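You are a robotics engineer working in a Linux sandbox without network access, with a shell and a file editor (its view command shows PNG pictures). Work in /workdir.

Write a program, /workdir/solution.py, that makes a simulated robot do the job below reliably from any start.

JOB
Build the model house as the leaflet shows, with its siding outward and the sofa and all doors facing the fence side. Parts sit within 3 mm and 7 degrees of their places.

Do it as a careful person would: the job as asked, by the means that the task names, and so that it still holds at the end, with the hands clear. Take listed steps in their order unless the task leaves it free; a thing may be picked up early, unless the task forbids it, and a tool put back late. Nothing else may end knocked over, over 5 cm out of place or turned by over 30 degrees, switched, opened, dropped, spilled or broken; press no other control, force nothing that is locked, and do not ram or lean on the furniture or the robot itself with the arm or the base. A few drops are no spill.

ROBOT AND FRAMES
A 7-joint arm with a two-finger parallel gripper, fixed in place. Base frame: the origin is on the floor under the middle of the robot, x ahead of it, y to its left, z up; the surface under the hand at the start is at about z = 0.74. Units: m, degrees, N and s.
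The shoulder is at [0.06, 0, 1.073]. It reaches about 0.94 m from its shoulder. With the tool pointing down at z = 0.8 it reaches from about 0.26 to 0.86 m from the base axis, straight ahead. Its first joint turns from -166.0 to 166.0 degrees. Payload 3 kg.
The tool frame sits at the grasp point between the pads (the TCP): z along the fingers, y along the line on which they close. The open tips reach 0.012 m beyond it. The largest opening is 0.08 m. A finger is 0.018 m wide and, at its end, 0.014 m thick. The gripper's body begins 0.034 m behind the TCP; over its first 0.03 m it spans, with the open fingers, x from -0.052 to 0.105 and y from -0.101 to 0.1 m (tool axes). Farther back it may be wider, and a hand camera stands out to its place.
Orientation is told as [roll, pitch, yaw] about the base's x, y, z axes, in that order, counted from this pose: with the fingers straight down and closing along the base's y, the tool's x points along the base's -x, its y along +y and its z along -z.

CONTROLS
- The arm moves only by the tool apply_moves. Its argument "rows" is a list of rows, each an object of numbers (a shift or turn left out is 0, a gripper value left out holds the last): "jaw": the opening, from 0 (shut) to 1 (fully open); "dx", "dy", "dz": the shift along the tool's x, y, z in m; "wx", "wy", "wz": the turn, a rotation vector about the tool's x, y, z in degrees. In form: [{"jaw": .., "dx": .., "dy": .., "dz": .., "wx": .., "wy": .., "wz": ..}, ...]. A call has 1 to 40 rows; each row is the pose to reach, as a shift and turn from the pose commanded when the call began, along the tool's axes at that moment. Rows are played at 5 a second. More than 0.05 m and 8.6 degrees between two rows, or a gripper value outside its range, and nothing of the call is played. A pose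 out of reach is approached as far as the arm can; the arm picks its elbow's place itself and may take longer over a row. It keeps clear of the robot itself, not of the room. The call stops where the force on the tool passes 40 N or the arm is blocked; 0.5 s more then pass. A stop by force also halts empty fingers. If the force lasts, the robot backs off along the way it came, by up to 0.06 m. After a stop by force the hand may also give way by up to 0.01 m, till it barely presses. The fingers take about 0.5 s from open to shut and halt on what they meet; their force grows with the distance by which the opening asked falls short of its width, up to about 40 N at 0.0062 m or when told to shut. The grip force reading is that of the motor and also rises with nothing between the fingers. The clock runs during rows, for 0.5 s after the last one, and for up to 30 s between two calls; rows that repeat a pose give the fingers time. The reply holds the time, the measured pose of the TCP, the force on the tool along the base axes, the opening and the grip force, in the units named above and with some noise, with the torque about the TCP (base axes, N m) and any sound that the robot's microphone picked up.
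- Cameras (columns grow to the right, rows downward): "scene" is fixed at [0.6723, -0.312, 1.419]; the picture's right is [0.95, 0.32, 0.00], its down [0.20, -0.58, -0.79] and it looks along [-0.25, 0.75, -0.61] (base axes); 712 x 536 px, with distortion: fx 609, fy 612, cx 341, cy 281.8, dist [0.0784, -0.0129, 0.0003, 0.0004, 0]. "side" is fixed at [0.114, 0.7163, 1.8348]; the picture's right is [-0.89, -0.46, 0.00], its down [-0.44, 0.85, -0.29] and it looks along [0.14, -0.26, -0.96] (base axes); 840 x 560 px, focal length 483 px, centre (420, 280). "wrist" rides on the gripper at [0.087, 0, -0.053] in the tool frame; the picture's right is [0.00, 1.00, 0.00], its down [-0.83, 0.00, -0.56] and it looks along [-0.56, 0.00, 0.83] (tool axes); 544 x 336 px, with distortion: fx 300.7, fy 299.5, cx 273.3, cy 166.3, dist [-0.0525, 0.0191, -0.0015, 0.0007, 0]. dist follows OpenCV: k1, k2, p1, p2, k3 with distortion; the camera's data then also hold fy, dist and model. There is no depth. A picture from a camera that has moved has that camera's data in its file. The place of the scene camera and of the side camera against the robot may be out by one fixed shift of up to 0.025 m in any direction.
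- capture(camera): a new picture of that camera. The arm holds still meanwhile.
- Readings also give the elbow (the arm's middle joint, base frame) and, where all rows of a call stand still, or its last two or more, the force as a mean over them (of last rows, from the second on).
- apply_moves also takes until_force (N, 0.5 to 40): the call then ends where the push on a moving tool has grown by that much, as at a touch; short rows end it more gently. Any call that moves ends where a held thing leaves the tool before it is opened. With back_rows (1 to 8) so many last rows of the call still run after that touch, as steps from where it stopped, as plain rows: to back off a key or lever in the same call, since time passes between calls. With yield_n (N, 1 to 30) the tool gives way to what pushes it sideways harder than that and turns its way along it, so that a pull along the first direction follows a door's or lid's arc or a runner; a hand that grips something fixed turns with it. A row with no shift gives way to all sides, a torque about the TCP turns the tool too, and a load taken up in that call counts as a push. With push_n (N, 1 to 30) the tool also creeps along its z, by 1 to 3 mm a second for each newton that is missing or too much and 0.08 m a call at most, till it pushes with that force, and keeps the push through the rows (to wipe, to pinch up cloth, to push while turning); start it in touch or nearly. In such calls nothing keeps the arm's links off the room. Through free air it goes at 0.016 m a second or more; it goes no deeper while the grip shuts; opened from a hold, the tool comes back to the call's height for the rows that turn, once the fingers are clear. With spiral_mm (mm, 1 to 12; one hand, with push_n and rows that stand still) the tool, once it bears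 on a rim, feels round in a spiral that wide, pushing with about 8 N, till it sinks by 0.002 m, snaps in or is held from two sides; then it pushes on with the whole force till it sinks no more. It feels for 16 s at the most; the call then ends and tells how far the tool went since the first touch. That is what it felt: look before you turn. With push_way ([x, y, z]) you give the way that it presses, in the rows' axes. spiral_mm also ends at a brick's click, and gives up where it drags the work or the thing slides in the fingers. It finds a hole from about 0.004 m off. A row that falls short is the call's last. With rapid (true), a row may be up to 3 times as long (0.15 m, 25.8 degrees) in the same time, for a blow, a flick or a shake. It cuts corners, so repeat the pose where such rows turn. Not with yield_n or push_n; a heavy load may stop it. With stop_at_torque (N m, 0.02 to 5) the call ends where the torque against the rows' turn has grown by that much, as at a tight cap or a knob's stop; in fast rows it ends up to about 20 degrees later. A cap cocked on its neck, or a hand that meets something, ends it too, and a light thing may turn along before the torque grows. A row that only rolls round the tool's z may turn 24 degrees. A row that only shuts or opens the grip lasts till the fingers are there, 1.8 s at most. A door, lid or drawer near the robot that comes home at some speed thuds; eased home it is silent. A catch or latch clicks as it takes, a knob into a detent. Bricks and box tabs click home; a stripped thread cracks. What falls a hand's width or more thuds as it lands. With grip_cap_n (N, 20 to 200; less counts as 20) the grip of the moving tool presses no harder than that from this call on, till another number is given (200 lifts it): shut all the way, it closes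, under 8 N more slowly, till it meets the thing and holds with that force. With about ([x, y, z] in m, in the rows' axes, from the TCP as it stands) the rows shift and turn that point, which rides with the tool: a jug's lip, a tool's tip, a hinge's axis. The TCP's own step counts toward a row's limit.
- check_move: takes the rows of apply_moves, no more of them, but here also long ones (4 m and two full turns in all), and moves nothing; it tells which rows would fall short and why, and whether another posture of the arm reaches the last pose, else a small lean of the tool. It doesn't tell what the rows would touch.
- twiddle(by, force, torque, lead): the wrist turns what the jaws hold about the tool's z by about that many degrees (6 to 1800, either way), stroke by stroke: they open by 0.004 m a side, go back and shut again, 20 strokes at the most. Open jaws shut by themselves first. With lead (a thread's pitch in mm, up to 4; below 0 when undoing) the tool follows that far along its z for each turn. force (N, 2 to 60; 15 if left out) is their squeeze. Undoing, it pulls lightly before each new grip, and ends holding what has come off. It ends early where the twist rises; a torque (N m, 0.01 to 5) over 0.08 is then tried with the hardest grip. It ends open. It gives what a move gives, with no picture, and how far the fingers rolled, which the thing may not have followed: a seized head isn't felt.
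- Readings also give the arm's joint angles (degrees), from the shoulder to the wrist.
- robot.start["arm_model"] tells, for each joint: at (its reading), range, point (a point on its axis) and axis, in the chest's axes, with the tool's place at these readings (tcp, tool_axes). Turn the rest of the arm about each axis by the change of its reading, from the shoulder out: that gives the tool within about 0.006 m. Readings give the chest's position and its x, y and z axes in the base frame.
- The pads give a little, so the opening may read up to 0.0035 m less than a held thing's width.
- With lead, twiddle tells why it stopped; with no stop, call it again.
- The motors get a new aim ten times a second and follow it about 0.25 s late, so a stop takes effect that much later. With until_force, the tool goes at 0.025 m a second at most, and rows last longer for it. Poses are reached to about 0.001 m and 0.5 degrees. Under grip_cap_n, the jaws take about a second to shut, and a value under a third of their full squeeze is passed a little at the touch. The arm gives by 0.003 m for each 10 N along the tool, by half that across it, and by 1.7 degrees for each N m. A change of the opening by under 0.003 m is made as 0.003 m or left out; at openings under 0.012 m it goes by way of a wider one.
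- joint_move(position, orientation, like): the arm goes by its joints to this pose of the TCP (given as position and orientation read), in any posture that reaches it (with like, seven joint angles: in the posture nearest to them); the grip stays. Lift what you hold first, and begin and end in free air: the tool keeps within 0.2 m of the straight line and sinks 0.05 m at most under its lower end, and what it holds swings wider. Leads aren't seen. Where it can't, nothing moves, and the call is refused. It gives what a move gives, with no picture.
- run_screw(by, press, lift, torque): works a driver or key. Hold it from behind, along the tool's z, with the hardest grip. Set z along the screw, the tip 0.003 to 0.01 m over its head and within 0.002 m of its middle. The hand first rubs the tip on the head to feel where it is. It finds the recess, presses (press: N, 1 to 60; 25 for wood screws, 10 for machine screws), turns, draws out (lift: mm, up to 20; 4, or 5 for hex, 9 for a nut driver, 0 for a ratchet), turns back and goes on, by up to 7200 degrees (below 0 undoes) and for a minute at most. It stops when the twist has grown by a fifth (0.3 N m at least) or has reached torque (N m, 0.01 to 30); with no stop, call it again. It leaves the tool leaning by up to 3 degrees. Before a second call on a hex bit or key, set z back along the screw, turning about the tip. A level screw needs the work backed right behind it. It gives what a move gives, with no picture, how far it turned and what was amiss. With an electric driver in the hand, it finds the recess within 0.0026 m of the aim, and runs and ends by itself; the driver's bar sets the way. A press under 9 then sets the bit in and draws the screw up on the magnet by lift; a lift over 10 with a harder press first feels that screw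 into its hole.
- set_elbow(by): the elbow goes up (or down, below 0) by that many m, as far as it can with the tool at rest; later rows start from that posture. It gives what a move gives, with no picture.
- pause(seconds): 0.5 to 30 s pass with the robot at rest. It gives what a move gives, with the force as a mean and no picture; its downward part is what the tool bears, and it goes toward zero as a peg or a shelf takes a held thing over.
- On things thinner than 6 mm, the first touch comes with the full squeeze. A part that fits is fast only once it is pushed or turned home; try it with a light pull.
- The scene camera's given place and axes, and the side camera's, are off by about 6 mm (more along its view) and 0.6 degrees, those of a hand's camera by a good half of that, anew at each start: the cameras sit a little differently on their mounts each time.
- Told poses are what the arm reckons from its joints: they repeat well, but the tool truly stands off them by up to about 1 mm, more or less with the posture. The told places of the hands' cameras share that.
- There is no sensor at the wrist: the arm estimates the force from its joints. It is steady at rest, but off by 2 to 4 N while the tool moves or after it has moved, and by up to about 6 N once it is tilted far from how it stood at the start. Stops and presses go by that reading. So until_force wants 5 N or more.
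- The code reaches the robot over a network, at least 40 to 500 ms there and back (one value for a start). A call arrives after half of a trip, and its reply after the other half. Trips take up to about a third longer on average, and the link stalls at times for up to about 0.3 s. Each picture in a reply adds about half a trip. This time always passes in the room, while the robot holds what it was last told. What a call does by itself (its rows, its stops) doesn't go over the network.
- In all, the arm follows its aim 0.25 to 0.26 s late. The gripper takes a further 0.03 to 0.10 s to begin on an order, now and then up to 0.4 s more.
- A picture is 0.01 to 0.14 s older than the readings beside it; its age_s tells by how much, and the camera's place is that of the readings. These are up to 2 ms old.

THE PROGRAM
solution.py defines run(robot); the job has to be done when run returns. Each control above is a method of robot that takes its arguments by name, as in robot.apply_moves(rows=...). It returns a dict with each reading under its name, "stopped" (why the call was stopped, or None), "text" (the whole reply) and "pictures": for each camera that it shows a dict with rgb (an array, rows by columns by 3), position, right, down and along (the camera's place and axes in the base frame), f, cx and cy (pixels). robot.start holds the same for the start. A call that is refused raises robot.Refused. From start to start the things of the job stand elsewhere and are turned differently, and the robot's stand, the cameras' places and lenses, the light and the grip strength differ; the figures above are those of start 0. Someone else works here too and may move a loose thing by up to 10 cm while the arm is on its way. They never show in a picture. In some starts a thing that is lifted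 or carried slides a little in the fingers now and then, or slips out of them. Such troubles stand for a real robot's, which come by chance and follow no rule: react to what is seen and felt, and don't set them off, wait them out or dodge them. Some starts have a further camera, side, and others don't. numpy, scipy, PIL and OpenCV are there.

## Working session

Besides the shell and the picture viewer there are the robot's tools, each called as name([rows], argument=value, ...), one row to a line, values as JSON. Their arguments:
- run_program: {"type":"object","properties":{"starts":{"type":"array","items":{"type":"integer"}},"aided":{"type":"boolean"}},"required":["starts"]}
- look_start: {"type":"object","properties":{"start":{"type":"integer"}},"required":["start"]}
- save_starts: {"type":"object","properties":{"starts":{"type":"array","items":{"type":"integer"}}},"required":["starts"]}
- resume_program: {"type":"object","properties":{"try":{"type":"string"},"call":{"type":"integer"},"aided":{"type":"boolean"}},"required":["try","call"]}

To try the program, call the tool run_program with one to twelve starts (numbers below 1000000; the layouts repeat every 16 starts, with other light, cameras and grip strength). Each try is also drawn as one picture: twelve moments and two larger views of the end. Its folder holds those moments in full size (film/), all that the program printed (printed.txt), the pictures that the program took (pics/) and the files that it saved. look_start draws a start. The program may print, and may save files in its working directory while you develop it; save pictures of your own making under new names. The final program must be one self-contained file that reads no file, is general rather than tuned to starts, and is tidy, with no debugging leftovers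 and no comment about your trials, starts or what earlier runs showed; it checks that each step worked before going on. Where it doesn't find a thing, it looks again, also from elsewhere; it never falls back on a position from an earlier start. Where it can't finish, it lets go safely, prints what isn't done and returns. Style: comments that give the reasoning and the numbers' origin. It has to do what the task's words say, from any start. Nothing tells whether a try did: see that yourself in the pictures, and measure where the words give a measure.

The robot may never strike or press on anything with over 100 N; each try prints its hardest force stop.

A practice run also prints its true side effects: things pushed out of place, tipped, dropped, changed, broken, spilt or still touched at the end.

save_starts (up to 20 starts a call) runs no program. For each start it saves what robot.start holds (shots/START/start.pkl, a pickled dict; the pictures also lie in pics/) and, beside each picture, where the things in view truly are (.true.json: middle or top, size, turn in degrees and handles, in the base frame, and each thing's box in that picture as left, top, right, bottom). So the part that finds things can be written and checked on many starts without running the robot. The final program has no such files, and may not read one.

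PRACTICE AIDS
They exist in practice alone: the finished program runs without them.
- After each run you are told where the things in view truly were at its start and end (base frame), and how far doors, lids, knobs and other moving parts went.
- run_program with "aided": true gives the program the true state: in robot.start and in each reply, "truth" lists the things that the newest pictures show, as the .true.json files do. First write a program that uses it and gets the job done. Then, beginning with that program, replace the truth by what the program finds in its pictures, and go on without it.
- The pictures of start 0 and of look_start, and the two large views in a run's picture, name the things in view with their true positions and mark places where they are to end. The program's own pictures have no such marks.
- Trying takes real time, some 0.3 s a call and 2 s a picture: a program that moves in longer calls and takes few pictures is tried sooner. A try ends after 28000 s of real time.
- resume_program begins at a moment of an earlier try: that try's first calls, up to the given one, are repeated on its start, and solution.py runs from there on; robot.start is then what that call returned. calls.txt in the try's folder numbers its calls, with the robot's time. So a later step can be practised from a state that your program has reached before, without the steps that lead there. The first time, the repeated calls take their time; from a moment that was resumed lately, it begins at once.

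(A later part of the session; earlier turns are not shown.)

```bash
cd /workdir; cat src/i_build.py
```

```text
# ---------------------------------------------------------------- building

SOFT_GRIP, FULL_GRIP = 20, 200
EASY = 5   # the cost of a carry that no detour could better by much


class Builder(Pusher):
    """Takes the parts to their places."""

    def __init__(self, robot):
        super().__init__(robot)
        self.done = []
        self.leg = None          # the carry that is under way
        self.target = None       # and the Place where it was to end

    def build(self):
        for step in STEPS:
            # A mishap may have knocked other parts, and after the garage the house is closed.
            if self.insist(step) > 1 or step.name in ("garage", STEPS[-1].name):
                self.mend()

    def insist(self, step):
        """Does a step; tells how many tries that took."""
        for tries in range(1, 9):
            try:
                self.recover(step)
                self.do(step)
                self.done.append(step)
                return tries
            except Trouble as trouble:
                print(f"{step.name}: {trouble}")
        raise Trouble(f"the {step.name} couldn't be built in")

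    def mend(self):
        """Looks at the work from all sides, and does those steps again whose parts don't sit."""
        views = self.look_round(self.things["base"].at[:3, 3] + 0.03 * Z, 0.33, 58)
        self.see_stand(views, "base")
        for step in [step for step in STEPS if step in self.done]:
            name = self.used[step.name]
            if self.open_to(views, name) and not self.seen_at(views, name, step.place):
                self.done.remove(step)
                self.lose(name)
                self.insist(step)

    def recover(self, step):
        """Gets back to empty fingers and a known pose for every part."""
        if self.held and self.arm.gripping:
            self.put_aside()
        if self.held:
            self.lost[self.held.name], self.held = self.held.moved(self.arm.at @ self.held.at, False), None
        for name in list(self.lost):
            self.find_again(name, step.place)

    def do(self, step):
        names = [b.name for b in self.things.values() if b.shape is step.shape and b.name not in self.used.values()]
        for _ in range(9):
            parts = [self.things[name] for name in ([self.used[step.name]] if step.name in self.used else names)]
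            if self.sits(parts[0], step.place):
                return self.put(parts[0].moved(self.goal(step.place)), self.used[step.place.carrier])
            routes = [route for route in (self.route(part, step.place) for part in parts) if route]
            if routes:
                _, leg, place = min(routes, key=lambda route: route[0])
                self.used[step.name] = leg.start.name
                self.carry(leg, place)
            else:
                self.make_room(min(parts, key=lambda part: np.linalg.norm(part.at[:3, 3] - SHOULDER)), step.place)
        raise Trouble("it doesn't get nearer to its place")

    def carry(self, leg, place):
        self.leg, self.target = leg, place
        self.take(leg)
        self.set_down(place)

    def make_room(self, part, home):
        """For a part that the hand can't get at: sets a neighbour aside if that will help, or else pushes it."""
        def distance(body):
            return np.linalg.norm(apply(body.at, body.shape.middle) - apply(part.at, part.shape.middle))

        def freedom_without(bodies):
            return Stand(part, Room([b for b in self.others(part.name) if b not in bodies], self.table)).freedom()

        loose = [b for b in self.others(part.name) if b.shape in KINDS.values() and b.name not in self.used.values()]
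        near = sorted([b for b in loose if distance(b) < 0.2], key=distance)
        if freedom_without(near) > freedom_without([]):
            for other in sorted(near, key=lambda body: -freedom_without([body])):
                start, room = self.stand_of(other), self.room(other.name)
                legs = [(start.carry_to(Stand(other.moved(self.goal(place)), room), start_first=True), place)
                        for place in self.parks(other) if not place.carrier and place.rest[2, 2] > 0.999]
                if any(leg for leg, _ in legs):
                    return self.carry(*min([pair for pair in legs if pair[0]], key=lambda pair: pair[0].cost))
        self.push_clear(part)
        return self.find_again(part.name, home)

    def free_spots(self, room, count=3):
        """The roomiest spots of the table within easy reach, well apart (mm, in its frame)."""
        spots = np.array([(x, y, 0) for x in range(-500, 501, 25) for y in range(-270, 151, 25)], float)
        points = apply(self.top.at, spots * MM)
        reach = np.linalg.norm((points - SHOULDER)[:, :2], axis=1)
        # A round part may roll, so the table's edge counts like an obstacle.
        inside = np.minimum((TABLE_TOP.high - np.abs(spots * MM))[:, :2].min(1), 0.15)
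        merit = np.array([room.gap(point[None], most) for point, most in zip(points, inside)])
        merit -= 0.25 * np.abs(reach - 0.5)
        for _ in range(count):
            best = spots[merit.argmax()]
            merit[np.linalg.norm(spots - best, axis=1) < 120] = -np.inf
            yield best

    def parks(self, part):
        """Places where a part can be set down, to be taken another way."""
        long = (part.shape.high - part.shape.low)[0]
        out = [slot for slot, room in self.slots if part.shape not in LOOSE.values() and long <= room
               and all(apart(self.goal(slot), body.at)[0] > 0.02 for body in self.things.values())]
        for spot, rest in itertools.product(self.free_spots(self.room(part.name, -1)), rests_of(part.shape)):
            upright = rest[0][2, 2] > 0.999
            yaws = range(0, max(part.shape.period, 1) if upright else 360, 45)
            out += [Place(None, (*spot, yaw), 0, rest=rest) for yaw in yaws]
        return out

    def route(self, part, home):
        """The cheapest way home as (cost, first Leg, the Place where that ends), or None."""
        room, stands = self.room(part.name), {}

        def stand(at):
            if at.tobytes() not in stands:
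                stands[at.tobytes()] = Stand(part.moved(at), room)
            return stands[at.tobytes()]

        start, end = self.stand_of(part), stand(self.goal(home))
        leg = start.carry_to(end)
        if leg and leg.cost < EASY:
            return leg.cost, leg, home
        parks = self.parks(part)
        stops = [(stand(self.goal(place)), stand(self.spot(place) @ place.settled)) for place in parks]
        way = cheapest_way([(start, start), (end, end), *stops], np.array([0, 0] + [place.cost for place in parks]))
        return way and (*way[:2], [None, home, *parks][way[2]])

    def hold_at(self, place):
        """The Hold with which the part in the fingers can be left at a Place, or None."""
        return Stand(self.held.moved(self.goal(place), False), self.room()).hold(self.leg.index, False)

    def put_aside(self):
        """Sets the part down again; on the bare table, if it didn't go into the rack."""
        holds = [(self.hold_at(place), place) for place in self.parks(self.held)
                 if not place.carrier or place.carrier != self.target.carrier]
        holds = [(hold.cost + place.cost, place) for hold, place in holds if hold]
        if not holds:
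            raise Trouble("there is no place to put it down")
        self.set_down(min(holds, key=lambda pair: pair[0])[1])

    def take(self, leg):
        name, grasp = leg.start.name, leg.grasp
        grip = leg.take.like @ grasp.tool
        views = self.side_view(name, leg.start.at @ grip)
        self.travel(raised(backed(leg.start.at @ grip), STANDOFF - BACK), leg.take.opening)
        found = self.see_part(views + [self.arm.look()], name)
        if found.merit > LIKELY:
            self.follow(found.body)
        elif name != self.just_found:
            self.lose(name)
            raise Trouble("it isn't where it was")
        self.just_found, tool = None, self.things[name].at @ grip
        self.arm.go([raised(backed(tool), 0.75 * STANDOFF - BACK)])
        if self.arm.go([backed(tool), tool], row=0.005, until_force=PUSH):
            self.arm.learn()
        elif apart(self.arm.at, tool)[0] < 2 * MM:   # the fingertips have come down beside a flat part
            self.arm.go([raised(self.arm.at, 1 * MM)])
        else:
            self.give_up(name, leg.take.opening, "the fingers met something")
        # Closing centres the part between the pads and squares it; along the pads it stays put.
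        off = step_of(inv(self.arm.at) @ tool) * [1, 0, 1, 0, 1, 0]
        # Pads that wedge a part against what it stands on press hard, so the full squeeze comes in the air.
        self.arm.grip(0, grip_cap_n=SOFT_GRIP)
        if not -4.5 * MM < self.arm.width - grasp.width < 1.5 * MM:
            self.give_up(name, leg.take.opening, "the jaws didn't close on it")
        self.held = Body(name, self.things.pop(name).shape, from_step(off) @ inv(grasp.tool), held=True)
        self.arm.gripping = True
        if self.carriers[name] == "rack":
            self.pull_rack()
        start = self.arm.aim
        self.arm.play([raised(start, h * MM) for h in (1, 3, 6)])
        self.arm.play([raised(start, h * MM) for h in (10, 18, 30, 45)], 0,
                      grip_cap_n=FULL_GRIP if grasp.area > 40 else SOFT_GRIP)

    def let_go(self, opening):
        self.arm.grip(opening)
        out = backed(self.arm.aim)
        self.arm.play([between(self.arm.aim, out, share) for share in (0.12, 0.32, 0.6, 1)]
                      + [raised(out, share * (STANDOFF - BACK)) for share in (0.6, 1)])

    def give_up(self, name, opening, reason):
        self.lose(name)
        self.let_go(opening)
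        raise Trouble(reason)

    def set_down(self, place):
        """Takes the part in the fingers to a Place, feels it in and lets go."""
        def tool_for(offset):
            return self.spot(place) @ offset @ place.rest @ hold.like @ inv(self.held.at)

        def miss():
            return (self.arm.at @ self.held.at @ inv(hold.like) - self.goal(place))[:3, 3]

        def height():
            return miss()[2]

        def look(blocked):
            view = self.arm.look()
            self.see_held(view, blocked)
            if place.carrier:
                self.see_carrier([view], self.used[place.carrier])

        self.target, hold, inside = place, None, place.entry - 1.5 * MM
        for tries in range(6):
            if not hold or np.linalg.norm(miss()[:2]) > 0.025 or height() > place.lead_in[0][2, 3] + 0.045:
                hold = self.hold_at(place)
                if not hold:
                    raise Trouble("the hand has no room at its place")
                self.travel(raised(tool_for(place.lead_in[0]), 0.02))
                look(blocked=False)
                continue
            # A part that got as far as the rim only has to come up a little for the next try.
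            way = place.lead_in if height() > place.entry + 5 * MM else [shift(z=place.entry + 8 * MM), place.lead_in[-1]]
            self.arm.go([tool_for(way[0])], row=0.008)
            if self.arm.go([tool_for(p) for p in way[1:]], row=3 * MM, until_force=TOUCH):
                self.arm.learn()
                self.arm.go([tool_for(shift(z=-2.5 * MM))], row=1.2 * MM, until_force=TOUCH)
            if height() > place.seat:
                look(blocked=True)
            if max(place.seat, inside) < height() < place.entry + 3 * MM and np.linalg.norm(miss()[:2]) < 1.2 * MM:
                self.arm.feel_down(PUSH, 3 * MM)
                look(blocked=True)
            if place.seat < height() < inside:
                self.arm.go([raised(self.arm.aim, -height() - 2.5 * MM)], row=1.2 * MM, until_force=PUSH)
            # One that is in but twice goes no deeper may sit lower in the fingers; the last look tells.
            if height() < place.seat or (tries > 1 and height() < inside):
                return self.leave(place, hold)
        raise Trouble("it doesn't go in")

    def leave(self, place, hold):
        name, carrier = self.held.name, self.used.get(place.carrier)
        self.put(self.held.moved(self.goal(place) @ hold.like, False), carrier)
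        self.held = None
        self.let_go(hold.opening)
        views = [self.arm.look()] + self.side_view(name, self.arm.aim)
        if carrier:
            self.see_carrier(views, carrier)
        if not self.seen_at(views, name, place):
            self.lose(name)
            raise Trouble("it doesn't seem to sit right")

    def finish(self):
        """Leaves nothing in the fingers and the hand well clear."""
        arm = self.arm
        with contextlib.suppress(Trouble):
            if self.held and arm.gripping:
                self.put_aside()
        with contextlib.suppress(Trouble):
            if self.held and arm.gripping:   # with no place for it, it goes straight down till it touches
                arm.go([raised(arm.aim, self.table - arm.aim[2, 3])], row=4 * MM, until_force=TOUCH)
                self.let_go(min(arm.width + 6 * MM, FULL_OPENING))
        with contextlib.suppress(Trouble):
            arm.go([raised(arm.aim, max(0, self.table + 0.25 - arm.aim[2, 3]))])


def run(robot):
    builder = Builder(robot)
    try:
        builder.survey()
        builder.build()
    except Trouble as trouble:
        print(f"Stopped: {trouble}. Not done:", ", ".join(step.name for step in STEPS if step not in builder.done))
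    finally:
        builder.finish()
```

```bash
cd /workdir; cat src/h_track.py; cat src/d_trace.py
```

```text
# ---------------------------------------------------------------- keeping track

# Leeways for a fit, in mm along and degrees about the axes of the base frame or, in hand, of the tool.
LEVEL = (3, 3, 0.5, 0.1, 0.1, 1)
PLAY = (0.5, 0.5, 0.1, 0.1, 0.1, 0.4)
IN_RACK = (2, 2, 0.3, 0.7, 0.7, 1)
IN_HAND = (0.7, 0.15, 0.3, 0.3, 0.8, 0.3)
SLIPPED = (0.4, 0.15, 0.6, 0.3, 1, 0.3)
SEATED = (1, 1, 1.5, 1, 1, 2)
MOVED = 0.13   # the job says by up to 10 cm


class Tracker(Surveyor):
    """Measures the things again as the work goes on, and finds those that have strayed."""

    def __init__(self, robot):
        super().__init__(robot)
        self.used = {"base": "base", "rack": "rack"}   # the thing that each step has chosen, by name
        self.just_found = None   # a thing that was seen from all sides a moment ago

    def spot(self, place):
        """The level frame of a Place."""
        return (self.things[self.used[place.carrier]] if place.carrier else self.top).at @ place.at

    def goal(self, place):
        return self.spot(place) @ place.rest

    def sits(self, part, place):
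        """Within the job's 3 mm and 7 degrees, and with no corner left up on a rim (5 mm at least)."""
        goal, shape = self.goal(place), part.shape
        off = misplacement(shape, part.at, goal)
        moves = (apply(off, [shape.middle, *shape.hull]) - [shape.middle, *shape.hull]) @ goal[:3, :3].T
        return np.linalg.norm(moves[0]) < 3 * MM and apart(off, np.eye(4))[1] < 7 and np.abs(moves[:, 2]).max() < 3 * MM

    def stand_under(self, name):
        return self.stand_under(self.carriers[name]) if self.carriers[name] else name

    def stand_of(self, part):
        return Stand(part, self.room(part.name), in_slot=self.carriers[part.name] == "rack")

    def lose(self, name):
        self.lost[name] = self.things.pop(name)

    def look_round(self, point, distance, dip):
        views = [self.look_at(point, distance, dip, bearing(point) + aside + np.array([0, 25, -25]))
                 for aside in (-80, 0, 80, 160)]
        # Where there is no room to look from any side, a look from where the hand is has to do.
        return [view for view in views if view] or [self.arm.look()]

    def see_stand(self, views, name):
        """Measures the base or the rack anew. Where it has been moved, the hand goes to look for it."""
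        def on_it(body):
            return not body.held and self.stand_under(body.name) == name

        old, others = self.standing(self.things[name]), self.others(name)
        body, _ = self.sight.fit(views, old, others, LEVEL)
        found = self.sight.judge(views, body, others)
        if found.merit > LIKELY or found.edges > 0.6 or not self.sight.shows(views, old, others):
            return self.follow(body)
        # Close over the house, the little of the base that shows lies in shadow; the parts on it tell more.
        riders = (self.sight.judge(views, b, self.others(b.name)) for b in others if on_it(b))
        if name == self.just_found or any(rider.edges > 0.6 for rider in riders):
            return None
        views = self.look_round(apply(old.at, old.shape.middle), 0.42, 72)
        others = [b for b in others if not on_it(b)]
        starts = turned_about_middle(old.shape, old.at, Z, range(-60, 61, 3))
        self.follow(self.standing(self.sight.locate(views, old, others, starts, MOVED)[0].body))
        body, _ = self.sight.fit(views, self.things[name], self.others(name), LEVEL)
        if self.sight.judge(views, body, self.others(name)).merit < LIKELY:
            self.follow(old)
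            raise Trouble(f"the {name} wasn't found")
        self.just_found = name
        return self.follow(body)

    def see_carrier(self, views, name):
        """Measures what stands on the table under the named thing, then that thing itself."""
        self.see_stand(views, self.stand_under(name))
        if self.carriers[name]:
            self.follow(self.sight.fit(views, self.things[name], self.others(name), PLAY, (3, 2))[0])

    def see_part(self, views, name):
        """A Finding of a part about where it was."""
        part = self.things[name]
        if self.carriers[name]:
            return self.sight.locate(views, part, self.others(name), [part.at], 5 * MM, IN_RACK)[0]
        near = turned_about_middle(part.shape, part.at, Z, (-8, -4, 0, 4, 8) if part.shape.period else [0])
        return self.sight.locate(views, part, self.others(name), near, 8 * MM)[0]

    def see_held(self, view, blocked):
        """Measures how the part sits in the fingers.

        The picture tells little along the line of sight, but a part's weight or a push
        can only slide it up or down the pads, and turn it. That is rare, so it has to be
        plain in the picture; a little less so once the part has been blocked on its way.
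        """
        held, others = self.held, self.others(self.held.name)
        up = unit(self.arm.at[2, :3] * [1, 0, 1])
        _, points, pixels, normals = self.sight.outline(view, held, others)

        def slid_by(height):
            starts = [pose(height * up) @ turn(Y, angle) @ held.at for angle in range(-12, 13, 3)]
            return self.sight.locate([view], held, others, starts, 4 * MM, SLIPPED, (up, 0.1 * np.cross(Y, up)), 1)[0]

        def plain(found):
            if held.shape in WALLS.values():   # seen edge on it hardly seems to move, but its edges are sharp
                return found.support > 1.3 * stayed.support + 10
            move = self.sight.in_camera(view, found.body) @ inv(self.sight.in_camera(view, held))
            # Close up, rounded edges are 2 or 3 pixels off their model anyway.
            moved = np.abs(dot(view.pixels(apply(move, points))[0] - pixels, normals)) > 4
            return moved.sum() > 0.15 * len(moved) and found.support > (1.3 if blocked else 2) * stayed.support + 10

        stayed = self.sight.judge([view], self.sight.fit([view], held, others, IN_HAND, (4, 2))[0], others)
        slid = filter(plain, map(slid_by, (-7 * MM, 0, 7 * MM)))
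        self.held = max([stayed, *slid], key=lambda found: found.support).body

    def side_view(self, name, tool):
        """A picture across the hand camera's view at a grasp, where thin parts stand edge on."""
        part = self.things[name]
        middle, distance = apply(part.at, part.shape.middle), 0.17 + part.shape.radius

        def hidden(heading):
            eye = (aimed(middle, heading, 52, distance) @ TOLD_MOUNT)[:3, 3]
            return cast(eye, middle[None], self.others(name))[0][0] < 0.95

        view = self.look_at(middle, distance, 52, sorted(yaw_of(tool) + np.array([90, -90, 50, -50]), key=hidden))
        return [view] if view else []

    def open_to(self, views, name):
        """Whether a built part can be judged. One under a floor or a roof is hidden, and also held down."""
        part, others = self.things[name], self.others(name)
        top = apply(part.at, [part.shape.high * Z])
        return cast(top[0] + Z, top, others)[0][0] == 1 and self.sight.shows(views, part, others)

    def seen_at(self, views, name, place):
        """Whether the pictures show a part in its place, rather than partly or wholly up on the rim."""
        part, starts = self.things[name], []
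        for axis, long in zip(part.at[:3, :2].T, (part.shape.high - part.shape.low)[1::-1]):
            tilt = min(10, np.degrees(place.entry / long))
            starts += turned_about_middle(part.shape, raised(part.at, place.entry / 2), axis, (-tilt, tilt))
        found = [self.sight.locate(views, part, self.others(name), [start], 5 * MM, SEATED, keep=1)[0]
                 for start in [part.at, raised(part.at, place.entry), *starts]]
        # It was felt to go in, which settles a near tie.
        best = max(found, key=lambda f: f.merit + LEAD / 2 * self.sits(f.body, place))
        return best.merit > 0.9 * LIKELY and self.sits(best.body, place)

    def find_again(self, name, home):
        """Looks for a lost part: round where it was last, then all over the table."""
        old = self.lost[name]

        def trace(views, centre, span, hints):
            ground = Ground([*self.others(), self.top], centre, span, self.table)
            hints = [*hints, *(self.goal(place) for place in [home] + [slot for slot, _ in self.slots])]
            return self.sight.trace(views, old, self.others(), ground, hints, max(home.entry, TAB_DEEP * MM))

        for aside in (None, 0, 30):
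            if aside is None:
                centre, span = np.r_[apply(old.at, old.shape.middle)[:2], self.table + 0.03], 0.2
                views = self.look_round(centre, 0.33, 68)
            else:
                centre, span = self.top.at[:3, 3], 0.7
                self.scan(aside)
                views, self.views = self.views + self.look_round(self.things["base"].at[:3, 3], 0.36, 68), []
            for stand in ("base", "rack"):
                self.see_stand(views, stand)
            found = trace(views, centre, span, [old.at])
            middle = apply(found.body.at, old.shape.middle)
            views = self.look_round(middle, 0.17 + old.shape.radius, 58) if found.merit > 0.5 * LIKELY else []
            found = trace(views, middle, old.shape.radius + 0.03, [found.body.at]) if views else found
            if views and found.merit > LIKELY:
                del self.lost[name]
                self.just_found = name
                in_rack = any(self.sits(found.body, slot) for slot, _ in self.slots)
                return self.put(self.settled(found.body), "rack" if in_rack else None)
        raise Trouble(f"the {name} wasn't found")

    def settled(self, part):
        """A part that seems to lie level on the table, the base or the rack is taken to do so exactly."""
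        up, middle = part.at[2, :3], pose(apply(part.at, part.shape.middle))
        side = np.sign(up) * (np.abs(up) > np.cos(np.radians(3)))
        if not side.any():
            return part
        level = middle @ from_step(np.r_[0, 0, 0, np.cross(part.at[:3, :3] @ side, Z)]) @ inv(middle) @ part.at
        floors = [self.table, self.things["base"].at[2, 3], self.things["rack"].at[2, 3]]
        gap = min(apply(level, part.shape.hull)[:, 2].min() - floors, key=abs)
        return part.moved(raised(level, -gap)) if abs(gap) < 2 * MM else part
# ---------------------------------------------------------------- finding a part that has fallen
# It may lie any way, on anything. So many thousand poses are tried against
# whatever the pictures show that the known things don't explain.

@functools.cache
def coat_of(shape, count=700):
    """Points on a shape's surface with their normals and paints; any leading share is spread evenly."""
    hulls, dice = [ConvexHull(corners) for corners in shape.corners], np.random.default_rng(0)
    faces = np.concatenate([hull.points[hull.simplices] for hull in hulls])
    areas = np.linalg.norm(np.cross(faces[:, 1] - faces[:, 0], faces[:, 2] - faces[:, 0]), axis=1) / 2
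    pick = dice.choice(len(faces), 8 * count, p=areas / areas.sum())
    points = (dice.dirichlet(np.ones(3), len(pick))[..., None] * faces[pick]).sum(1)
    normals = np.concatenate([hull.equations[:, :3] for hull in hulls])[pick]
    bare = shape.clearance(points + 0.2 * MM * normals) > 0
    coat, order, free = np.c_[points, 0.01 * normals][bare], [0], np.inf
    while len(order) < count:
        free = np.minimum(free, np.linalg.norm(coat - coat[order[-1]], axis=1))
        order.append(free.argmax())
    nearest = cKDTree(np.c_[shape.spot_points, 0.01 * shape.spot_normals] * [1, 1, 1, 3, 3, 3]).query(
        coat[order] * [1, 1, 1, 3, 3, 3])[1]
    return coat[order, :3], coat[order, 3:] / 0.01, shape.spot_paints[nearest], areas.sum() * bare.mean()


def cast(eye, ends, bodies):
    """For each sight line, the share of it that is free, and the index of the body that it meets."""
    shares = np.array([body.shape.first_hit(apply(inv(body.at), eye), apply(inv(body.at), ends)) for body in bodies])
    return shares.min(0), shares.argmin(0)


def carried(poses, points):
    """Points at each of many poses, as (axis, pose, point)."""
    return (poses[:, :3, :3] @ points.T + poses[:, :3, 3:]).transpose(1, 0, 2)


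class Ground:
    """The heights of the known things round a point."""

    def __init__(self, bodies, centre, span, floor):
        self.bodies, self.floor = bodies, floor
        self.corner, line = centre[:2] - span, np.arange(0, 2 * span, CELL)
        self.cells = np.stack(np.meshgrid(*(self.corner[:, None] + line), [floor], indexing="ij"), -1)[:, :, 0]
        eye = np.r_[centre[:2], floor + 100]   # so far up that its sight lines are upright
        self.cells[..., 2] += 100 * (1 - cast(eye, self.cells.reshape(-1, 3), bodies)[0].reshape(len(line), -1))
        # A point within a cell of a wall's side may lie beside that wall or on it.
        self.low, self.high = (f(self.cells[..., 2], 3) for f in (ndimage.minimum_filter, ndimage.maximum_filter))

    def gaps(self, poses, shape):
        """How far a shape at each pose is over the things at most and at least, and over the table."""
        x, y, z = carried(poses, np.r_[shape.hull[::1 + len(shape.hull) // 24], coat_of(shape)[0][:60]])
        i, j = (np.clip(np.round((a - low) / CELL).astype(int), 0, len(self.low) - 1)
                for a, low in zip((x, y), self.corner))
        return (z - self.low[i, j]).min(1), (z - self.high[i, j]).min(1), z.min(1) - self.floor

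    def amiss(self, poses, shape, entry):
        """By how much each pose floats, or sinks in deeper than a slot would let it."""
        most, least, table = self.gaps(poses, shape)
        return np.maximum(0, np.max([least - 2 * MM, -most - entry - 1 * MM, -table - 1 * MM], axis=0))


class Backdrop:
    """A picture, at half size, as evidence for a shape against the known things."""
    DOUBT = 0.1       # how alike a paint counts at worst
    CHANCE = 0.25     # what a line scores in the ridges by chance
    UNSEEN = -0.3     # what a hidden spot scores: a part is seldom hidden from all sides
    USUAL = 0.3       # the distance from which a picture counts as one
    EDGE_WORTH = 0.012   # an edge found weighs as much as a strip of paint this wide

    def __init__(self, sight, view, shape, others):
        self.view, self.shape, self.camera = view, shape, view.tool @ sight.mount
        others = [body.moved(view.tool @ body.at, False) if body.held else body
                  for body in [*others, *fingers(view.opening)]]
        tint = view.tint[::2, ::2].reshape(-1, 3)
        size = view.tint[::2, ::2].shape[:2]
        lens = np.r_[np.c_[np.diag(view.focal), view.centre], [[0, 0, 1]]]
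        rays = cv2.undistortPoints(2.0 * np.indices(size)[::-1].reshape(2, -1).T[:, None].copy(), lens, view.dist)
        rays = np.c_[rays[:, 0], np.ones(len(tint))] @ self.camera[:3, :3].T
        depth, met = cast(self.camera[:3, 3], self.camera[:3, 3] + rays, others)
        explained, plain = np.zeros((2, len(tint)), np.float32)
        known_edges = np.zeros((8, *size), np.uint8)
        for k, body in enumerate(others):
            own = np.flatnonzero((met == k) & (depth < 1))
            if len(own) and body.shape.paints:
                points = apply(inv(body.at), self.camera[:3, 3] + depth[own, None] * rays[own])
                places, paints = body.shape.paint_map
                spots = cKDTree(places).query(points, k=4)[1]
                for paint in set(paints):
                    near = (paints == paint)[spots].any(1)
                    explained[own] = np.maximum(explained[own], near * sight.likeness(tint[own], paint))
                plain[own] = 1
                _, _, uv, normal = sight.outline(view, body, others, spacing=2)
                for aside in (-1, 0, 1):
                    known_edges[(way_of(normal) + aside) % 8, *(uv[:, ::-1] / 2).astype(int).T] = 1
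        square = np.ones((3, 3), np.uint8)
        explained, plain = cv2.dilate(explained.reshape(size), square), cv2.erode(plain.reshape(size), square)
        self.depth = cv2.dilate(depth.reshape(size).astype(np.float32), square)
        self.paints, self.paint_of = np.unique(coat_of(shape)[2], return_inverse=True)
        alike = np.array([sight.likeness(tint, paint).reshape(size) for paint in self.paints])
        self.colour = np.where(plain, np.log((alike + self.DOUBT) / (explained + self.DOUBT)), self.UNSEEN)
        self.open = plain * (1 - np.array([cv2.dilate(mask, square) for mask in known_edges]))
        self.edges = {slack: (view.ridges(slack)[:, ::2, ::2] - self.CHANCE) * self.open for slack in (2, 4)}

    def lookup(self, points):
        """Rows and columns of camera points (axis first), whether they are in sight, and their pixels."""
        uv, inside = self.view.pixels(points.reshape(3, -1).T)
        column, row = (uv.T * inside / 2 + 0.5).astype(int).reshape(2, *points.shape[1:])
        inside = inside.reshape(row.shape) & (points[2] < self.depth[row, column] + 2 * MM)
        return row, column, inside

    def oddness(self, points):
        """How much the picture looks like a piece of the shape at these points; NaN where they are hidden."""
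        image = np.maximum(self.colour.max(0), 0) + 2 * np.maximum(self.edges[2].max(0), 0)
        row, column, inside = self.lookup(apply(inv(self.camera), points).T)
        return np.where(inside, image[row, column], np.nan)

    def score(self, poses, count, slack):
        """The evidence for each pose, from so many samples of paint and of edge."""
        shape, poses = self.shape, (inv(self.camera) @ poses).astype(np.float32)
        eyes = -(poses[:, None, :3, 3] @ poses[:, :3, :3])[:, 0]
        points, normals, _, area = coat_of(shape)
        facing = np.maximum(eyes @ normals[:count].T - (normals * points).sum(1)[:count], 0)
        points = carried(poses, points[:count])
        row, column, inside = self.lookup(points)
        # Each sample counts by the pixels that it stands for.
        pixels = facing * self.USUAL ** 2 / np.maximum(points[2], 0.1) ** 3
        paint = np.where(inside, self.colour[self.paint_of[:count], row, column], self.UNSEEN) * pixels
        k = np.argsort(shape.rank)[:count]
        f1, f2 = (eyes @ n[k].T - (n[k] * shape.points[k]).sum(1) > 0 for n in (shape.n1, shape.n2))
        points, ahead = carried(poses, shape.sharp[k]), (poses[:, :3, :3] @ shape.along[k].T).transpose(1, 0, 2)
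        ahead = ahead[:2] - points[:2] * ahead[2] / points[2]
        row, column, inside = self.lookup(points)
        edges = self.edges[slack][way_of(np.stack([-ahead[1], ahead[0]], -1)), row, column] * np.hypot(*ahead)
        edges = edges * inside * ((f1 != f2) | (f1 & ~shape.rim_only[k])) * self.USUAL / points[2]
        return paint.mean(1) + edges.mean(1) * len(shape.points) * MM * self.EDGE_WORTH / area


class Tracer(Finder):
    """Finds a part however it lies."""
    dice = np.random.default_rng(0)

    def scattered(self, backdrops, shape, ground, count):
        """Poses of all kinds that rest on the ground where the pictures show something odd."""
        width = np.sort(shape.high - shape.low)[1]
        odd = np.array([b.oddness(ground.cells.reshape(-1, 3) + 0.2 * width * Z) for b in backdrops])
        odd = (np.nansum(odd, 0) / (np.isfinite(odd).sum(0) + 1)).reshape(ground.low.shape)
        odd = ndimage.gaussian_filter(odd, width / CELL / 3).ravel() ** 4 + 1e-12
        poses = np.tile(np.eye(4), (count, 1, 1))
        # Half of them lie level on a side; the others lean, as against something.
        lean = self.dice.normal(size=(count, 3)) * [0.35, 0.35, 0] * (np.arange(count) % 2)[:, None]
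        turns = Rotation.from_rotvec(lean) * Rotation.from_rotvec(np.outer(self.dice.uniform(0, 2 * np.pi, count), Z))
        poses[:, :3, :3] = turns.as_matrix() @ self.dice.choice(SQUARE_TURNS, count)
        poses[:, :3, 3] = (self.dice.choice(ground.cells.reshape(-1, 3), count, p=odd / odd.sum())
                           - poses[:, :3, :3] @ shape.middle)
        poses[:, 2, 3] -= ground.gaps(poses, shape)[0]
        return poses

    def shaken(self, poses, shape, size, copies):
        """Copies of each pose, moved at random by about this size; the first copy stays."""
        moves = self.dice.normal(size=(len(poses), copies, 6)) * size * np.repeat([1, 1 / shape.radius], 3)
        moves *= self.dice.uniform(0.2, 1.5, (len(poses), copies, 1))
        moves[:, ::2, 2:5] = moves[:, 0] = 0
        out = np.repeat(poses[:, None], copies, axis=1)
        out[..., :3, :3] = Rotation.from_rotvec(moves[..., 3:].reshape(-1, 3)).as_matrix().reshape(
            -1, copies, 3, 3) @ out[..., :3, :3]
        out[..., :3, 3] += moves[..., :3] + (poses[:, None, :3, :3] - out[..., :3, :3]) @ shape.middle
        return out

    def trace(self, views, body, others, ground, hints, entry):
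        """The best Finding of a part. hints: poses that it is likely to have; entry: how deep it may sit."""
        shape, sizes = body.shape, body.shape.high - body.shape.low
        backdrops = [Backdrop(self, view, shape, ground.bodies) for view in views]
        # A part turned over within its own outline looks much the same.
        flips = np.array([pose(shape.middle - rot @ shape.middle, rot) for rot in SQUARE_TURNS
                          if (np.abs(np.abs(rot @ sizes) - sizes) < 0.45 * sizes).all()])

        def score(poses, count, slack):
            return np.concatenate([sum(b.score(some, count, slack) for b in backdrops)
                                   - ground.amiss(some, shape, entry) / (20 * MM)
                                   for some in np.array_split(poses, 1 + len(poses) * count // 100000)])

        def bettered(poses, keep, size, count, slack):
            poses = poses[np.argsort(-score(poses, count, slack))[:keep]]
            for shrink in (1, 1, 0.8, 0.8, 0.6, 0.6, 0.45, 0.45):
                tries = self.shaken(poses, shape, shrink * size, 24)
                best = score(tries.reshape(-1, 4, 4), count, slack).reshape(len(poses), -1).argmax(1)
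                poses = tries[np.arange(len(poses)), best]
            return poses[np.argsort(-score(poses, count, slack))]

        def best_fit(poses):
            bodies = [self.fit(views, body.moved(at), others, (3, 3, 3, 4, 4, 4), (5, 3, 2))[0] for at in poses]
            found = [self.judge(views, b, others) for b in bodies]
            totals = score(np.array([b.at for b in bodies]), 700, 2) + [f.merit for f in found]
            return found[totals.argmax()]

        coarse = 2 * MM + shape.radius / 12
        poses = bettered(self.scattered(backdrops, shape, ground, 30000), 80, coarse, 100, 4)
        poses = np.r_[(distinct(poses, shape, 5)[:, None] @ flips).reshape(-1, 4, 4), hints]
        poses = bettered(distinct(bettered(poses, 60, 0.6 * coarse, 250, 4), shape, 10), 10, 0.25 * coarse, 700, 2)
        best = best_fit(distinct(poses, shape, 4)).body.at
        poses = bettered(distinct(best @ flips, shape, 24), 5, 0.25 * coarse, 700, 2)
        return best_fit([best, *poses])


def misplacement(shape, at, goal):
    """How far a part is from another pose, or from one that looks the same: as a pose in that one's frame."""
    off = inv(goal) @ at
    yaw = yaw_of(off)
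    return turn(Z, (wrap(yaw, shape.period) if shape.period else 0) - yaw) @ off


def distinct(poses, shape, count):
    """The first few of these poses that really differ."""
    out = []
    for at in poses:
        offs = (misplacement(shape, at, other) for other in out)
        if len(out) < count and all(np.abs(apply(off, shape.hull) - shape.hull).max() > 0.3 * shape.radius
                                    for off in offs):
            out.append(at)
    return np.array(out)
```

```bash
cd /workdir; cat src/h_survey.py; cat src/d_find.py
```

```text
# ---------------------------------------------------------------- the survey

LIKELY, SURE = 1.0, 1.35   # of a Finding's merit: edges and paint each count up to 1
LEAD = 0.06                # what one way round must have over the other to be believed


def lawn_in(picture):
    """Roughly where a fixed camera sees the most grass green within reach, or None."""
    view = View(picture)
    red, green, blue = cv2.split(view.smooth)
    rows, columns = np.nonzero((green > 1.18 * red) & (green > 1.35 * blue) & (green > 25))
    rays = np.c_[(np.c_[columns, rows] - view.centre) / view.focal, np.ones(len(rows))] @ view.told[:3, :3].T
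    points = view.told[:3, 3] + rays * (TABLE - view.told[2, 3]) / rays[:, 2:]
    points = points[np.linalg.norm(points - SHOULDER, axis=1) < 0.94]
    if len(points) < 200:
        return None
    points = points[np.linalg.norm(points - np.median(points, axis=0), axis=1) < 1.1 * BASE.radius]
    return np.percentile(points, [3, 97], axis=0).mean(0) if len(points) else None


class Surveyor(Mover):
    """Finds the things on the table with the hand camera."""

    def survey(self):
        self.views = []
        self.find_base()
        self.find_leaflet()
        self.unknown = TALLEST["part"]
        self.scan(0)
        self.calibrate()
        self.find_table()
        self.find_rack()
        for name, shape in LOOSE.items():
            self.put(self.find(name, shape))
        self.unknown, self.views = TALLEST["loose part"], []

    def add_view(self, target, distance, dip, headings):
        view = self.look_at(np.array(target), distance, dip, headings)
        self.views += [view] if view else []
        return [view] if view else []

    def find_base(self):
        hints = [lawn_in(picture) for name, picture in self.arm.robot.start["pictures"].items() if name != "wrist"]
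        ahead = bearing(self.arm.at[:3, 3])
        sweep = [apply(flat(*SHOULDER[:2], TABLE, ahead + a), 0.52 * X) for a in (0, 35, -35, 70, -70)]
        for point in [h for h in hints if h is not None] + sweep:
            for aside in (25, -25):
                self.add_view(point, 0.43, 64, [bearing(point) + aside, bearing(point)])
            self.sight.take_white(self.views)
            found = self.candidates(self.views, "base", BASE, point, 0.35)
            if found and found[0].paint > 0.5:
                body, _ = self.sight.fit(self.views, found[0].body, [], (10, 10, 10, 1, 1, 3), (12, 8, 5, 3))
                return self.put(body)
        raise Trouble("the base wasn't found")

    def find_leaflet(self):
        """It stands behind the base and faces the robot; the hand has to keep off it."""
        base = self.things["base"]
        away = base.at @ turn(Z, 0 if base.at[:2, 1] @ base.at[:2, 3] > 0 else 180)
        body, behind = Body("leaflet", LEAFLET, away), apply(away, (0, 0.22, 0.04))
        for aside in (0, 20, -20):
            starts = [away @ flat(0, 0.2, BASE.low[2], a) for a in range(-33, 34, 3)]
            found = self.sight.locate(self.views[-4:], body, [base], starts, 0.15, (5, 5, 5, 1, 1, 3))[0]
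            if found.merit > LIKELY:
                return self.put(found.body)
            self.add_view(behind, 0.5, 50, [bearing(behind) + aside])
        raise Trouble("the leaflet wasn't found")

    def scan(self, aside):
        """Two rows of pictures along the table, which the leaflet stands square to."""
        square = flat(*self.things["base"].at[:2, 3], self.table, yaw_of(self.things["leaflet"].at))
        heading = yaw_of(square) + 90 + aside
        near = [(x, -0.185, 0.35, 80) for x in (-0.33, -0.11, 0.11, 0.33, 0.5)]
        far = [(x, y, 0.38, 62) for x, y in ((0.5, 0.11), (0.3, 0.13), (-0.35, 0))]
        for x, y, distance, dip in near + far:
            point = apply(square, (x, y, 0))
            self.add_view(point, distance, dip, [heading, bearing(point)])
        self.sight.take_white(self.views)

    def calibrate(self):
        """The base seen with the hand turned all round tells where the camera really sits."""
        middle = self.things["base"].at[:3, 3]
        for aside, dip in ((150, 72), (75, 56), (-80, 56)):
            self.add_view(middle, 0.3, dip, bearing(middle) + aside * np.array([1, 0.85, 0.7]))
        base, _ = self.sight.fit(self.views, self.things["base"], self.others("base"), (10, 10, 10, 0.3, 0.3, 3),
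                                 (12, 8, 5, 3, 2), calibrate=True)
        # The base leaves the camera's height open by a few mm; the fingers in the pictures settle it.
        rough, known, fits = self.sight.mount, fingers(FULL_OPENING), []
        for nearer in (0, 2.5 * MM, -2.5 * MM):
            self.sight.mount = shift(z=nearer) @ rough
            body, _ = self.sight.fit(self.views, base, self.others("base"), (3, 3, 3, 0.2, 0.2, 1), (10, 6, 4, 2),
                                     calibrate=True, known=known)
            edges = np.mean([self.sight.quality(self.views, b, self.others(b.name))[0] for b in [body, *known]])
            fits.append((edges, body, self.sight.mount))
        edges, base, self.sight.mount = max(fits, key=lambda fit: fit[0])
        if edges < 0.5:
            raise Trouble("the camera couldn't be calibrated")
        self.table = base.at[2, 3] + BASE.low[2]
        self.put(self.standing(base))
        self.put(self.sight.fit(self.views, self.standing(self.things["leaflet"]), self.others("leaflet"),
                                RESTING, (8, 5, 3))[0])

    def find_table(self):
        """Its edges bound the search for parts, and tell where the wall and the furniture are."""
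        leaflet = self.things["leaflet"].at
        starts = [leaflet @ flat(0, -0.1, 0, a) for a in np.arange(-18, 18.1, 1.5)]
        for aside in (30, -30, None):
            best, *rivals = self.sight.locate(self.views, Body("table", TABLE_TOP, leaflet), self.others(), starts,
                                              0.2, (10, 10, 0.5, 0.05, 0.05, 1))
            # Its rim is pale on pale, so it need only stand out from the other tries.
            if best.edges > 0.4 or best.edges > 2 * max([0.1] + [rival.edges for rival in rivals]):
                self.top = best.body.moved(flat(*best.body.at[:2, 3], self.table, yaw_of(best.body.at)))
                return self.put(Body("surroundings", SURROUNDINGS, self.top.at))
            if aside:
                self.scan(aside)
        raise Trouble("the table's edges weren't found")

    def standing(self, body):
        """The body set level on the table."""
        return body.moved(flat(*body.at[:2, 3], self.table - body.shape.low[2], yaw_of(body.at)))

    def candidates(self, views, name, shape, centre, span):
        """Findings of a shape standing on the table at the likeliest patches of paint, the best first."""
        others, room, found = self.others(name), self.room(name, -1), []
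        height = self.table + min(0.6 * (shape.high - shape.low)[2], 0.025)
        feet = self.sight.seeds(views, shape, height, centre, span, others) * [1, 1, 0] + self.table * Z
        if self.top:
            feet = feet[TABLE_TOP.clearance(apply(inv(self.top.at), feet - 0.01 * Z)) < 10 * MM]
        for foot in [f for f in feet if room.gap(f[None], 5 * MM) > 4 * MM][:6]:
            near = self.sight.best_views(views, foot, 3)
            if near and not (found and found[-1].merit > SURE):
                found.append(self.sight.standing_near(near, Body(name, shape, np.eye(4)), others, self.table,
                                                      foot, 0.01 + 0.5 * shape.radius))
        return sorted(found, key=lambda f: -f.merit)

    def confirm(self, views, finding):
        """Looks closer, and at its front or back, unless a Finding is plain; gives a body or None."""
        name, shape, close = finding.body.name, finding.body.shape, []
        for look in range(3):
            middle = apply(finding.body.at, shape.middle)
            seen, lead = close + self.sight.best_views(views, middle, 2 if close else 3), np.inf
            if close:
                finding = self.sight.standing_near(seen, finding.body, self.others(name), self.table, middle,
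                                                   0.005 + 0.2 * shape.radius)
            if shape.period == 360 and shape is not FULL_RACK:
                finding, rival = self.sight.either_way(seen, finding.body, self.others(name))
                lead = finding.merit - rival.merit
            if close and finding.merit < LIKELY:
                return None
            if (finding.merit > SURE or close) and lead > LEAD / (1 + len(close)):
                return self.standing(finding.body)
            if look < 2:
                faces = yaw_of(finding.body.at) + np.array([90, -90, 60, -60, 120, -120])
                headings = faces if shape.period == 360 else bearing(middle) + np.array([0, 45, -45, 90])
                headings = sorted(headings, key=lambda h: abs(wrap(h - bearing(middle) - 30)))
                self.put(finding.body)
                close += self.add_view(middle, 0.19 + shape.radius, 50, np.roll(headings, -3 * look))
                del self.things[name]
        return None

    def find(self, name, shape):
        """Looks for a thing in the pictures so far, then in new ones from other sides."""
        for aside in (30, -30, None):
            found = self.candidates(self.views, name, shape, self.things["base"].at[:2, 3], 0.75)
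            for finding in [f for f in found if f.merit > 0.8 * LIKELY][:3]:
                body = self.confirm(self.views, finding)
                if body:
                    return body
            if aside:
                self.scan(aside)
        raise Trouble(f"the {name} wasn't found")

    def find_rack(self):
        """Finds the rack and its end with the fences, then which wall stands where and which way round."""
        self.put(self.standing(self.find("rack", FULL_RACK)))
        rack, views = self.things["rack"].at, []
        middle = apply(rack, 0.03 * Z)
        for heading in sorted(yaw_of(rack) + np.array([90, -90]), key=lambda h: abs(wrap(h - bearing(middle)))):
            views += self.add_view(middle, 0.28, 58, heading + np.array([0, 15, -15, 30, -30]))
            rack = max((self.fences_on(views, rack @ turn(Z, way)) for way in (0, 180)),
                       key=lambda found: sum(f.merit for f in found))
            self.put(rack[0].body)
            contents = rack[1:] + self.walls_on(views, rack[0].body.at)
            rack = rack[0].body.at
            if len(contents) == 6 and min(f.merit for f in contents) > LIKELY:
                for finding in contents:
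                    at = flat(*finding.body.at[:2, 3], rack[2, 3], yaw_of(finding.body.at))
                    self.put(finding.body.moved(at), "rack")
                # Each slot takes a part that is no longer than the one it held, either way round.
                self.slots = [(Place("rack", (*slot, 0, yaw), TAB_DEEP), np.ptp(finding.body.shape.hull[:, 0]))
                              for slot, finding in zip(RACK_FENCE_SLOTS + RACK_WALL_SLOTS, contents) for yaw in (0, 180)]
                return
        raise Trouble("the parts in the rack couldn't be told apart")

    def fences_on(self, views, at):
        """Findings of a rack about this pose and of the two fences in it."""
        views = views + self.sight.best_views(self.views, at[:3, 3], 2)
        rack = self.sight.locate(views, Body("rack", FULL_RACK, at), self.others("rack"), [at], 10 * MM)[0]
        rack.body = self.standing(rack.body)
        slots = [rack.body.at @ shift(x * MM, y * MM) for x, y in RACK_FENCE_SLOTS]
        fences = [self.sight.locate(views, Body(f"fence {k + 1}", FENCE, slot), [rack.body], [slot], 4 * MM)[0]
                  for k, slot in enumerate(slots)]
        return [Finding(Body("rack", RACK, rack.body.at), rack.edges, rack.paint), *fences]

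    def walls_on(self, views, at):
        """Findings of the four walls in the rack, or none if two orders fit about as well."""
        unnamed = [Body(f"wall {k + 1}", WALLS["end wall"], at @ shift(x * MM, y * MM))
                   for k, (x, y) in enumerate(RACK_WALL_SLOTS)]
        found = [{shape: self.sight.either_way(views, Body(wall.name, shape, wall.at), self.others() + unnamed)[0]
                  for shape in WALLS.values()} for wall in unnamed]
        wanted = [step.shape for step in STEPS if step.shape in WALLS.values()]
        orders = [[slot[shape] for slot, shape in zip(found, order)] for order in set(itertools.permutations(wanted))]
        best, rival = sorted(orders, key=lambda order: -sum(w.merit for w in order))[:2]
        return best if sum(w.merit - r.merit for w, r in zip(best, rival)) > LEAD else []
# ---------------------------------------------------------------- finding things

RESTING = (5, 5, 0.4, 0.15, 0.15, 6)   # leeway of a thing that stands on something level
CELL = 4 * MM


def grid_step(shape):
    return float(np.clip(shape.radius / 14, 1.5 * MM, 10 * MM))


def turned_about_middle(shape, at, axis, angles):
    pivot = pose(apply(at, shape.middle))
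    return [pivot @ turn(axis, angle) @ inv(pivot) @ at for angle in angles]


def turn_step(shape):
    """An angle that moves the shape's rim by a little more than a step of the search."""
    return np.degrees(1.6 * grid_step(shape) / shape.radius)


class Finder(Sight):
    """Finds shapes in pictures: first by their paint, then by their edges."""

    def patches(self, view, paints):
        if paints == ("steel",):
            # Grey on the grey table: a patch that is darker and bluer than a plain table round it.
            tint = view.tint - self.table_tint.astype(np.float32)
            own, around = cv2.GaussianBlur(tint, (0, 0), 2), cv2.medianBlur(
                np.clip(tint * 100 + 128, 0, 255).astype(np.uint8), 41) / np.float32(100) - 1.28
            odd = np.clip((own - around) @ [-10, 10, -1.5], 0, 1)
            return (odd * (np.abs(own) < (0.1, 0.1, 0.9)).all(2)
                    * (np.abs(around) < (0.04, 0.04, 0.55)).all(2)).astype(np.float32)
        return np.max([self.likeness(view.tint, paint) for paint in paints], axis=0)

    def covered(self, view, bodies):
        """The pixels that these bodies or the fingers take up."""
        mask = np.zeros(view.rgb.shape[:2], np.uint8)
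        mask[FINGER_ROW:] = 1
        for body in bodies:
            for corners in body.shape.corners:
                points = apply(self.in_camera(view, body), corners)
                if points[:, 2].min() > 0.03:
                    cv2.fillConvexPoly(mask, cv2.convexHull(view.pixels(points)[0].astype(np.int32)), 1)
        return cv2.dilate(mask, np.ones((5, 5), np.uint8)).astype(np.float32)

    def from_above(self, views, images, centre, span, height, others=()):
        """Cells of a level plane, and the mean of what the images show there beside the others."""
        line = np.arange(-span, span, CELL)
        cells = np.stack(np.meshgrid(centre[0] + line, centre[1] + line, [height]), -1).reshape(-1, 3)
        total, looks = np.zeros((2, len(cells)))
        for view, image in zip(views, images):
            uv, inside = view.pixels(apply(inv(view.tool @ self.mount), cells))
            inside[inside] = sample(self.covered(view, others), uv[inside]) < 0.5
            total[inside] += sample(image, uv[inside])
            looks += inside
        return cells, (total / (looks + 0.6)).reshape(len(line), -1)

    def seeds(self, views, shape, height, centre, span, others):
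        """Places where all views that look there see a patch of its paint, the best first."""
        patches = [self.patches(view, shape.paints) for view in views]
        cells, level = self.from_above(views, patches, centre, span, height, others)
        width = np.sort(shape.high - shape.low)[1] / CELL
        level = ndimage.gaussian_filter(level, width / 4)
        # A small thing is a patch on its own, not a piece of a large one.
        level = level - 0.7 * ndimage.gaussian_filter(level, width)
        peaks = np.flatnonzero((level == ndimage.maximum_filter(level, max(width, 5))) & (level > 0.02))
        return cells[peaks[np.argsort(-level.ravel()[peaks])]]

    def best_views(self, views, point, count):
        """The nearest views that have a point well inside their picture."""
        ranked = []
        for view in views:
            own = apply(inv(view.tool @ self.mount), [point])
            (u, v), inside = (a[0] for a in view.pixels(own))
            edge = min(u, view.size[0] - u, v, FINGER_ROW + 40 - v)
            if inside and edge > 0:
                ranked.append((np.linalg.norm(own) + 0.3 * max(0, 1 - edge / 60), view))
        return [view for _, view in sorted(ranked, key=lambda r: r[0])[:count]]

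    def judge(self, views, body, others):
        return Finding(body, *self.quality(views, body, others))

    def locate(self, views, body, others, starts, span, leeway=RESTING, axes=(X, Y), keep=3):
        """Searches about these poses and fits the best; gives Findings, the best first."""
        shape, step, out = body.shape, grid_step(body.shape), []
        for at in self.search(views, body, others, starts, span, step, axes, keep):
            if step > 2.5 * MM:
                near = turned_about_middle(shape, at, np.cross(*axes), np.linspace(-1, 1, 9) * turn_step(shape))
                at = self.search(views, body, others, near, 1.6 * step, step / 4, axes, keep=1)[0]
            out.append(self.judge(views, self.fit(views, body.moved(at), others, leeway, (4, 2))[0], others))
        return sorted(out, key=lambda f: -f.merit)

    def either_way(self, views, body, others):
        """A standing body fitted as it is and turned round, the better Finding first."""
        both = []
        for at in (body.at, body.at @ turn(Z, 180)):
            both += self.locate(views, body, others, [at], 2 * grid_step(body.shape) + 0.1 * body.shape.radius)[:1]
        return sorted(both, key=lambda f: -f.merit)

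    def standing_near(self, views, body, others, floor, point, span):
        """The best Finding of a body that stands upright near a point, turned any way."""
        shape = body.shape
        start = shift(point[0], point[1], floor - shape.low[2]) @ pose(-shape.middle * [1, 1, 0])
        starts = turned_about_middle(shape, start, Z, np.arange(0, shape.period + 1e-3, turn_step(shape)))
        return self.locate(views, body, others, starts, span)[0]


class Finding:
    def __init__(self, body, edges, paint, support=0):
        self.body, self.edges, self.paint, self.support = body, edges, paint, support
        # The right paint alone proves little: the table is as pale as a fence.
        self.merit = edges + min(paint, 1.7 * edges)
```

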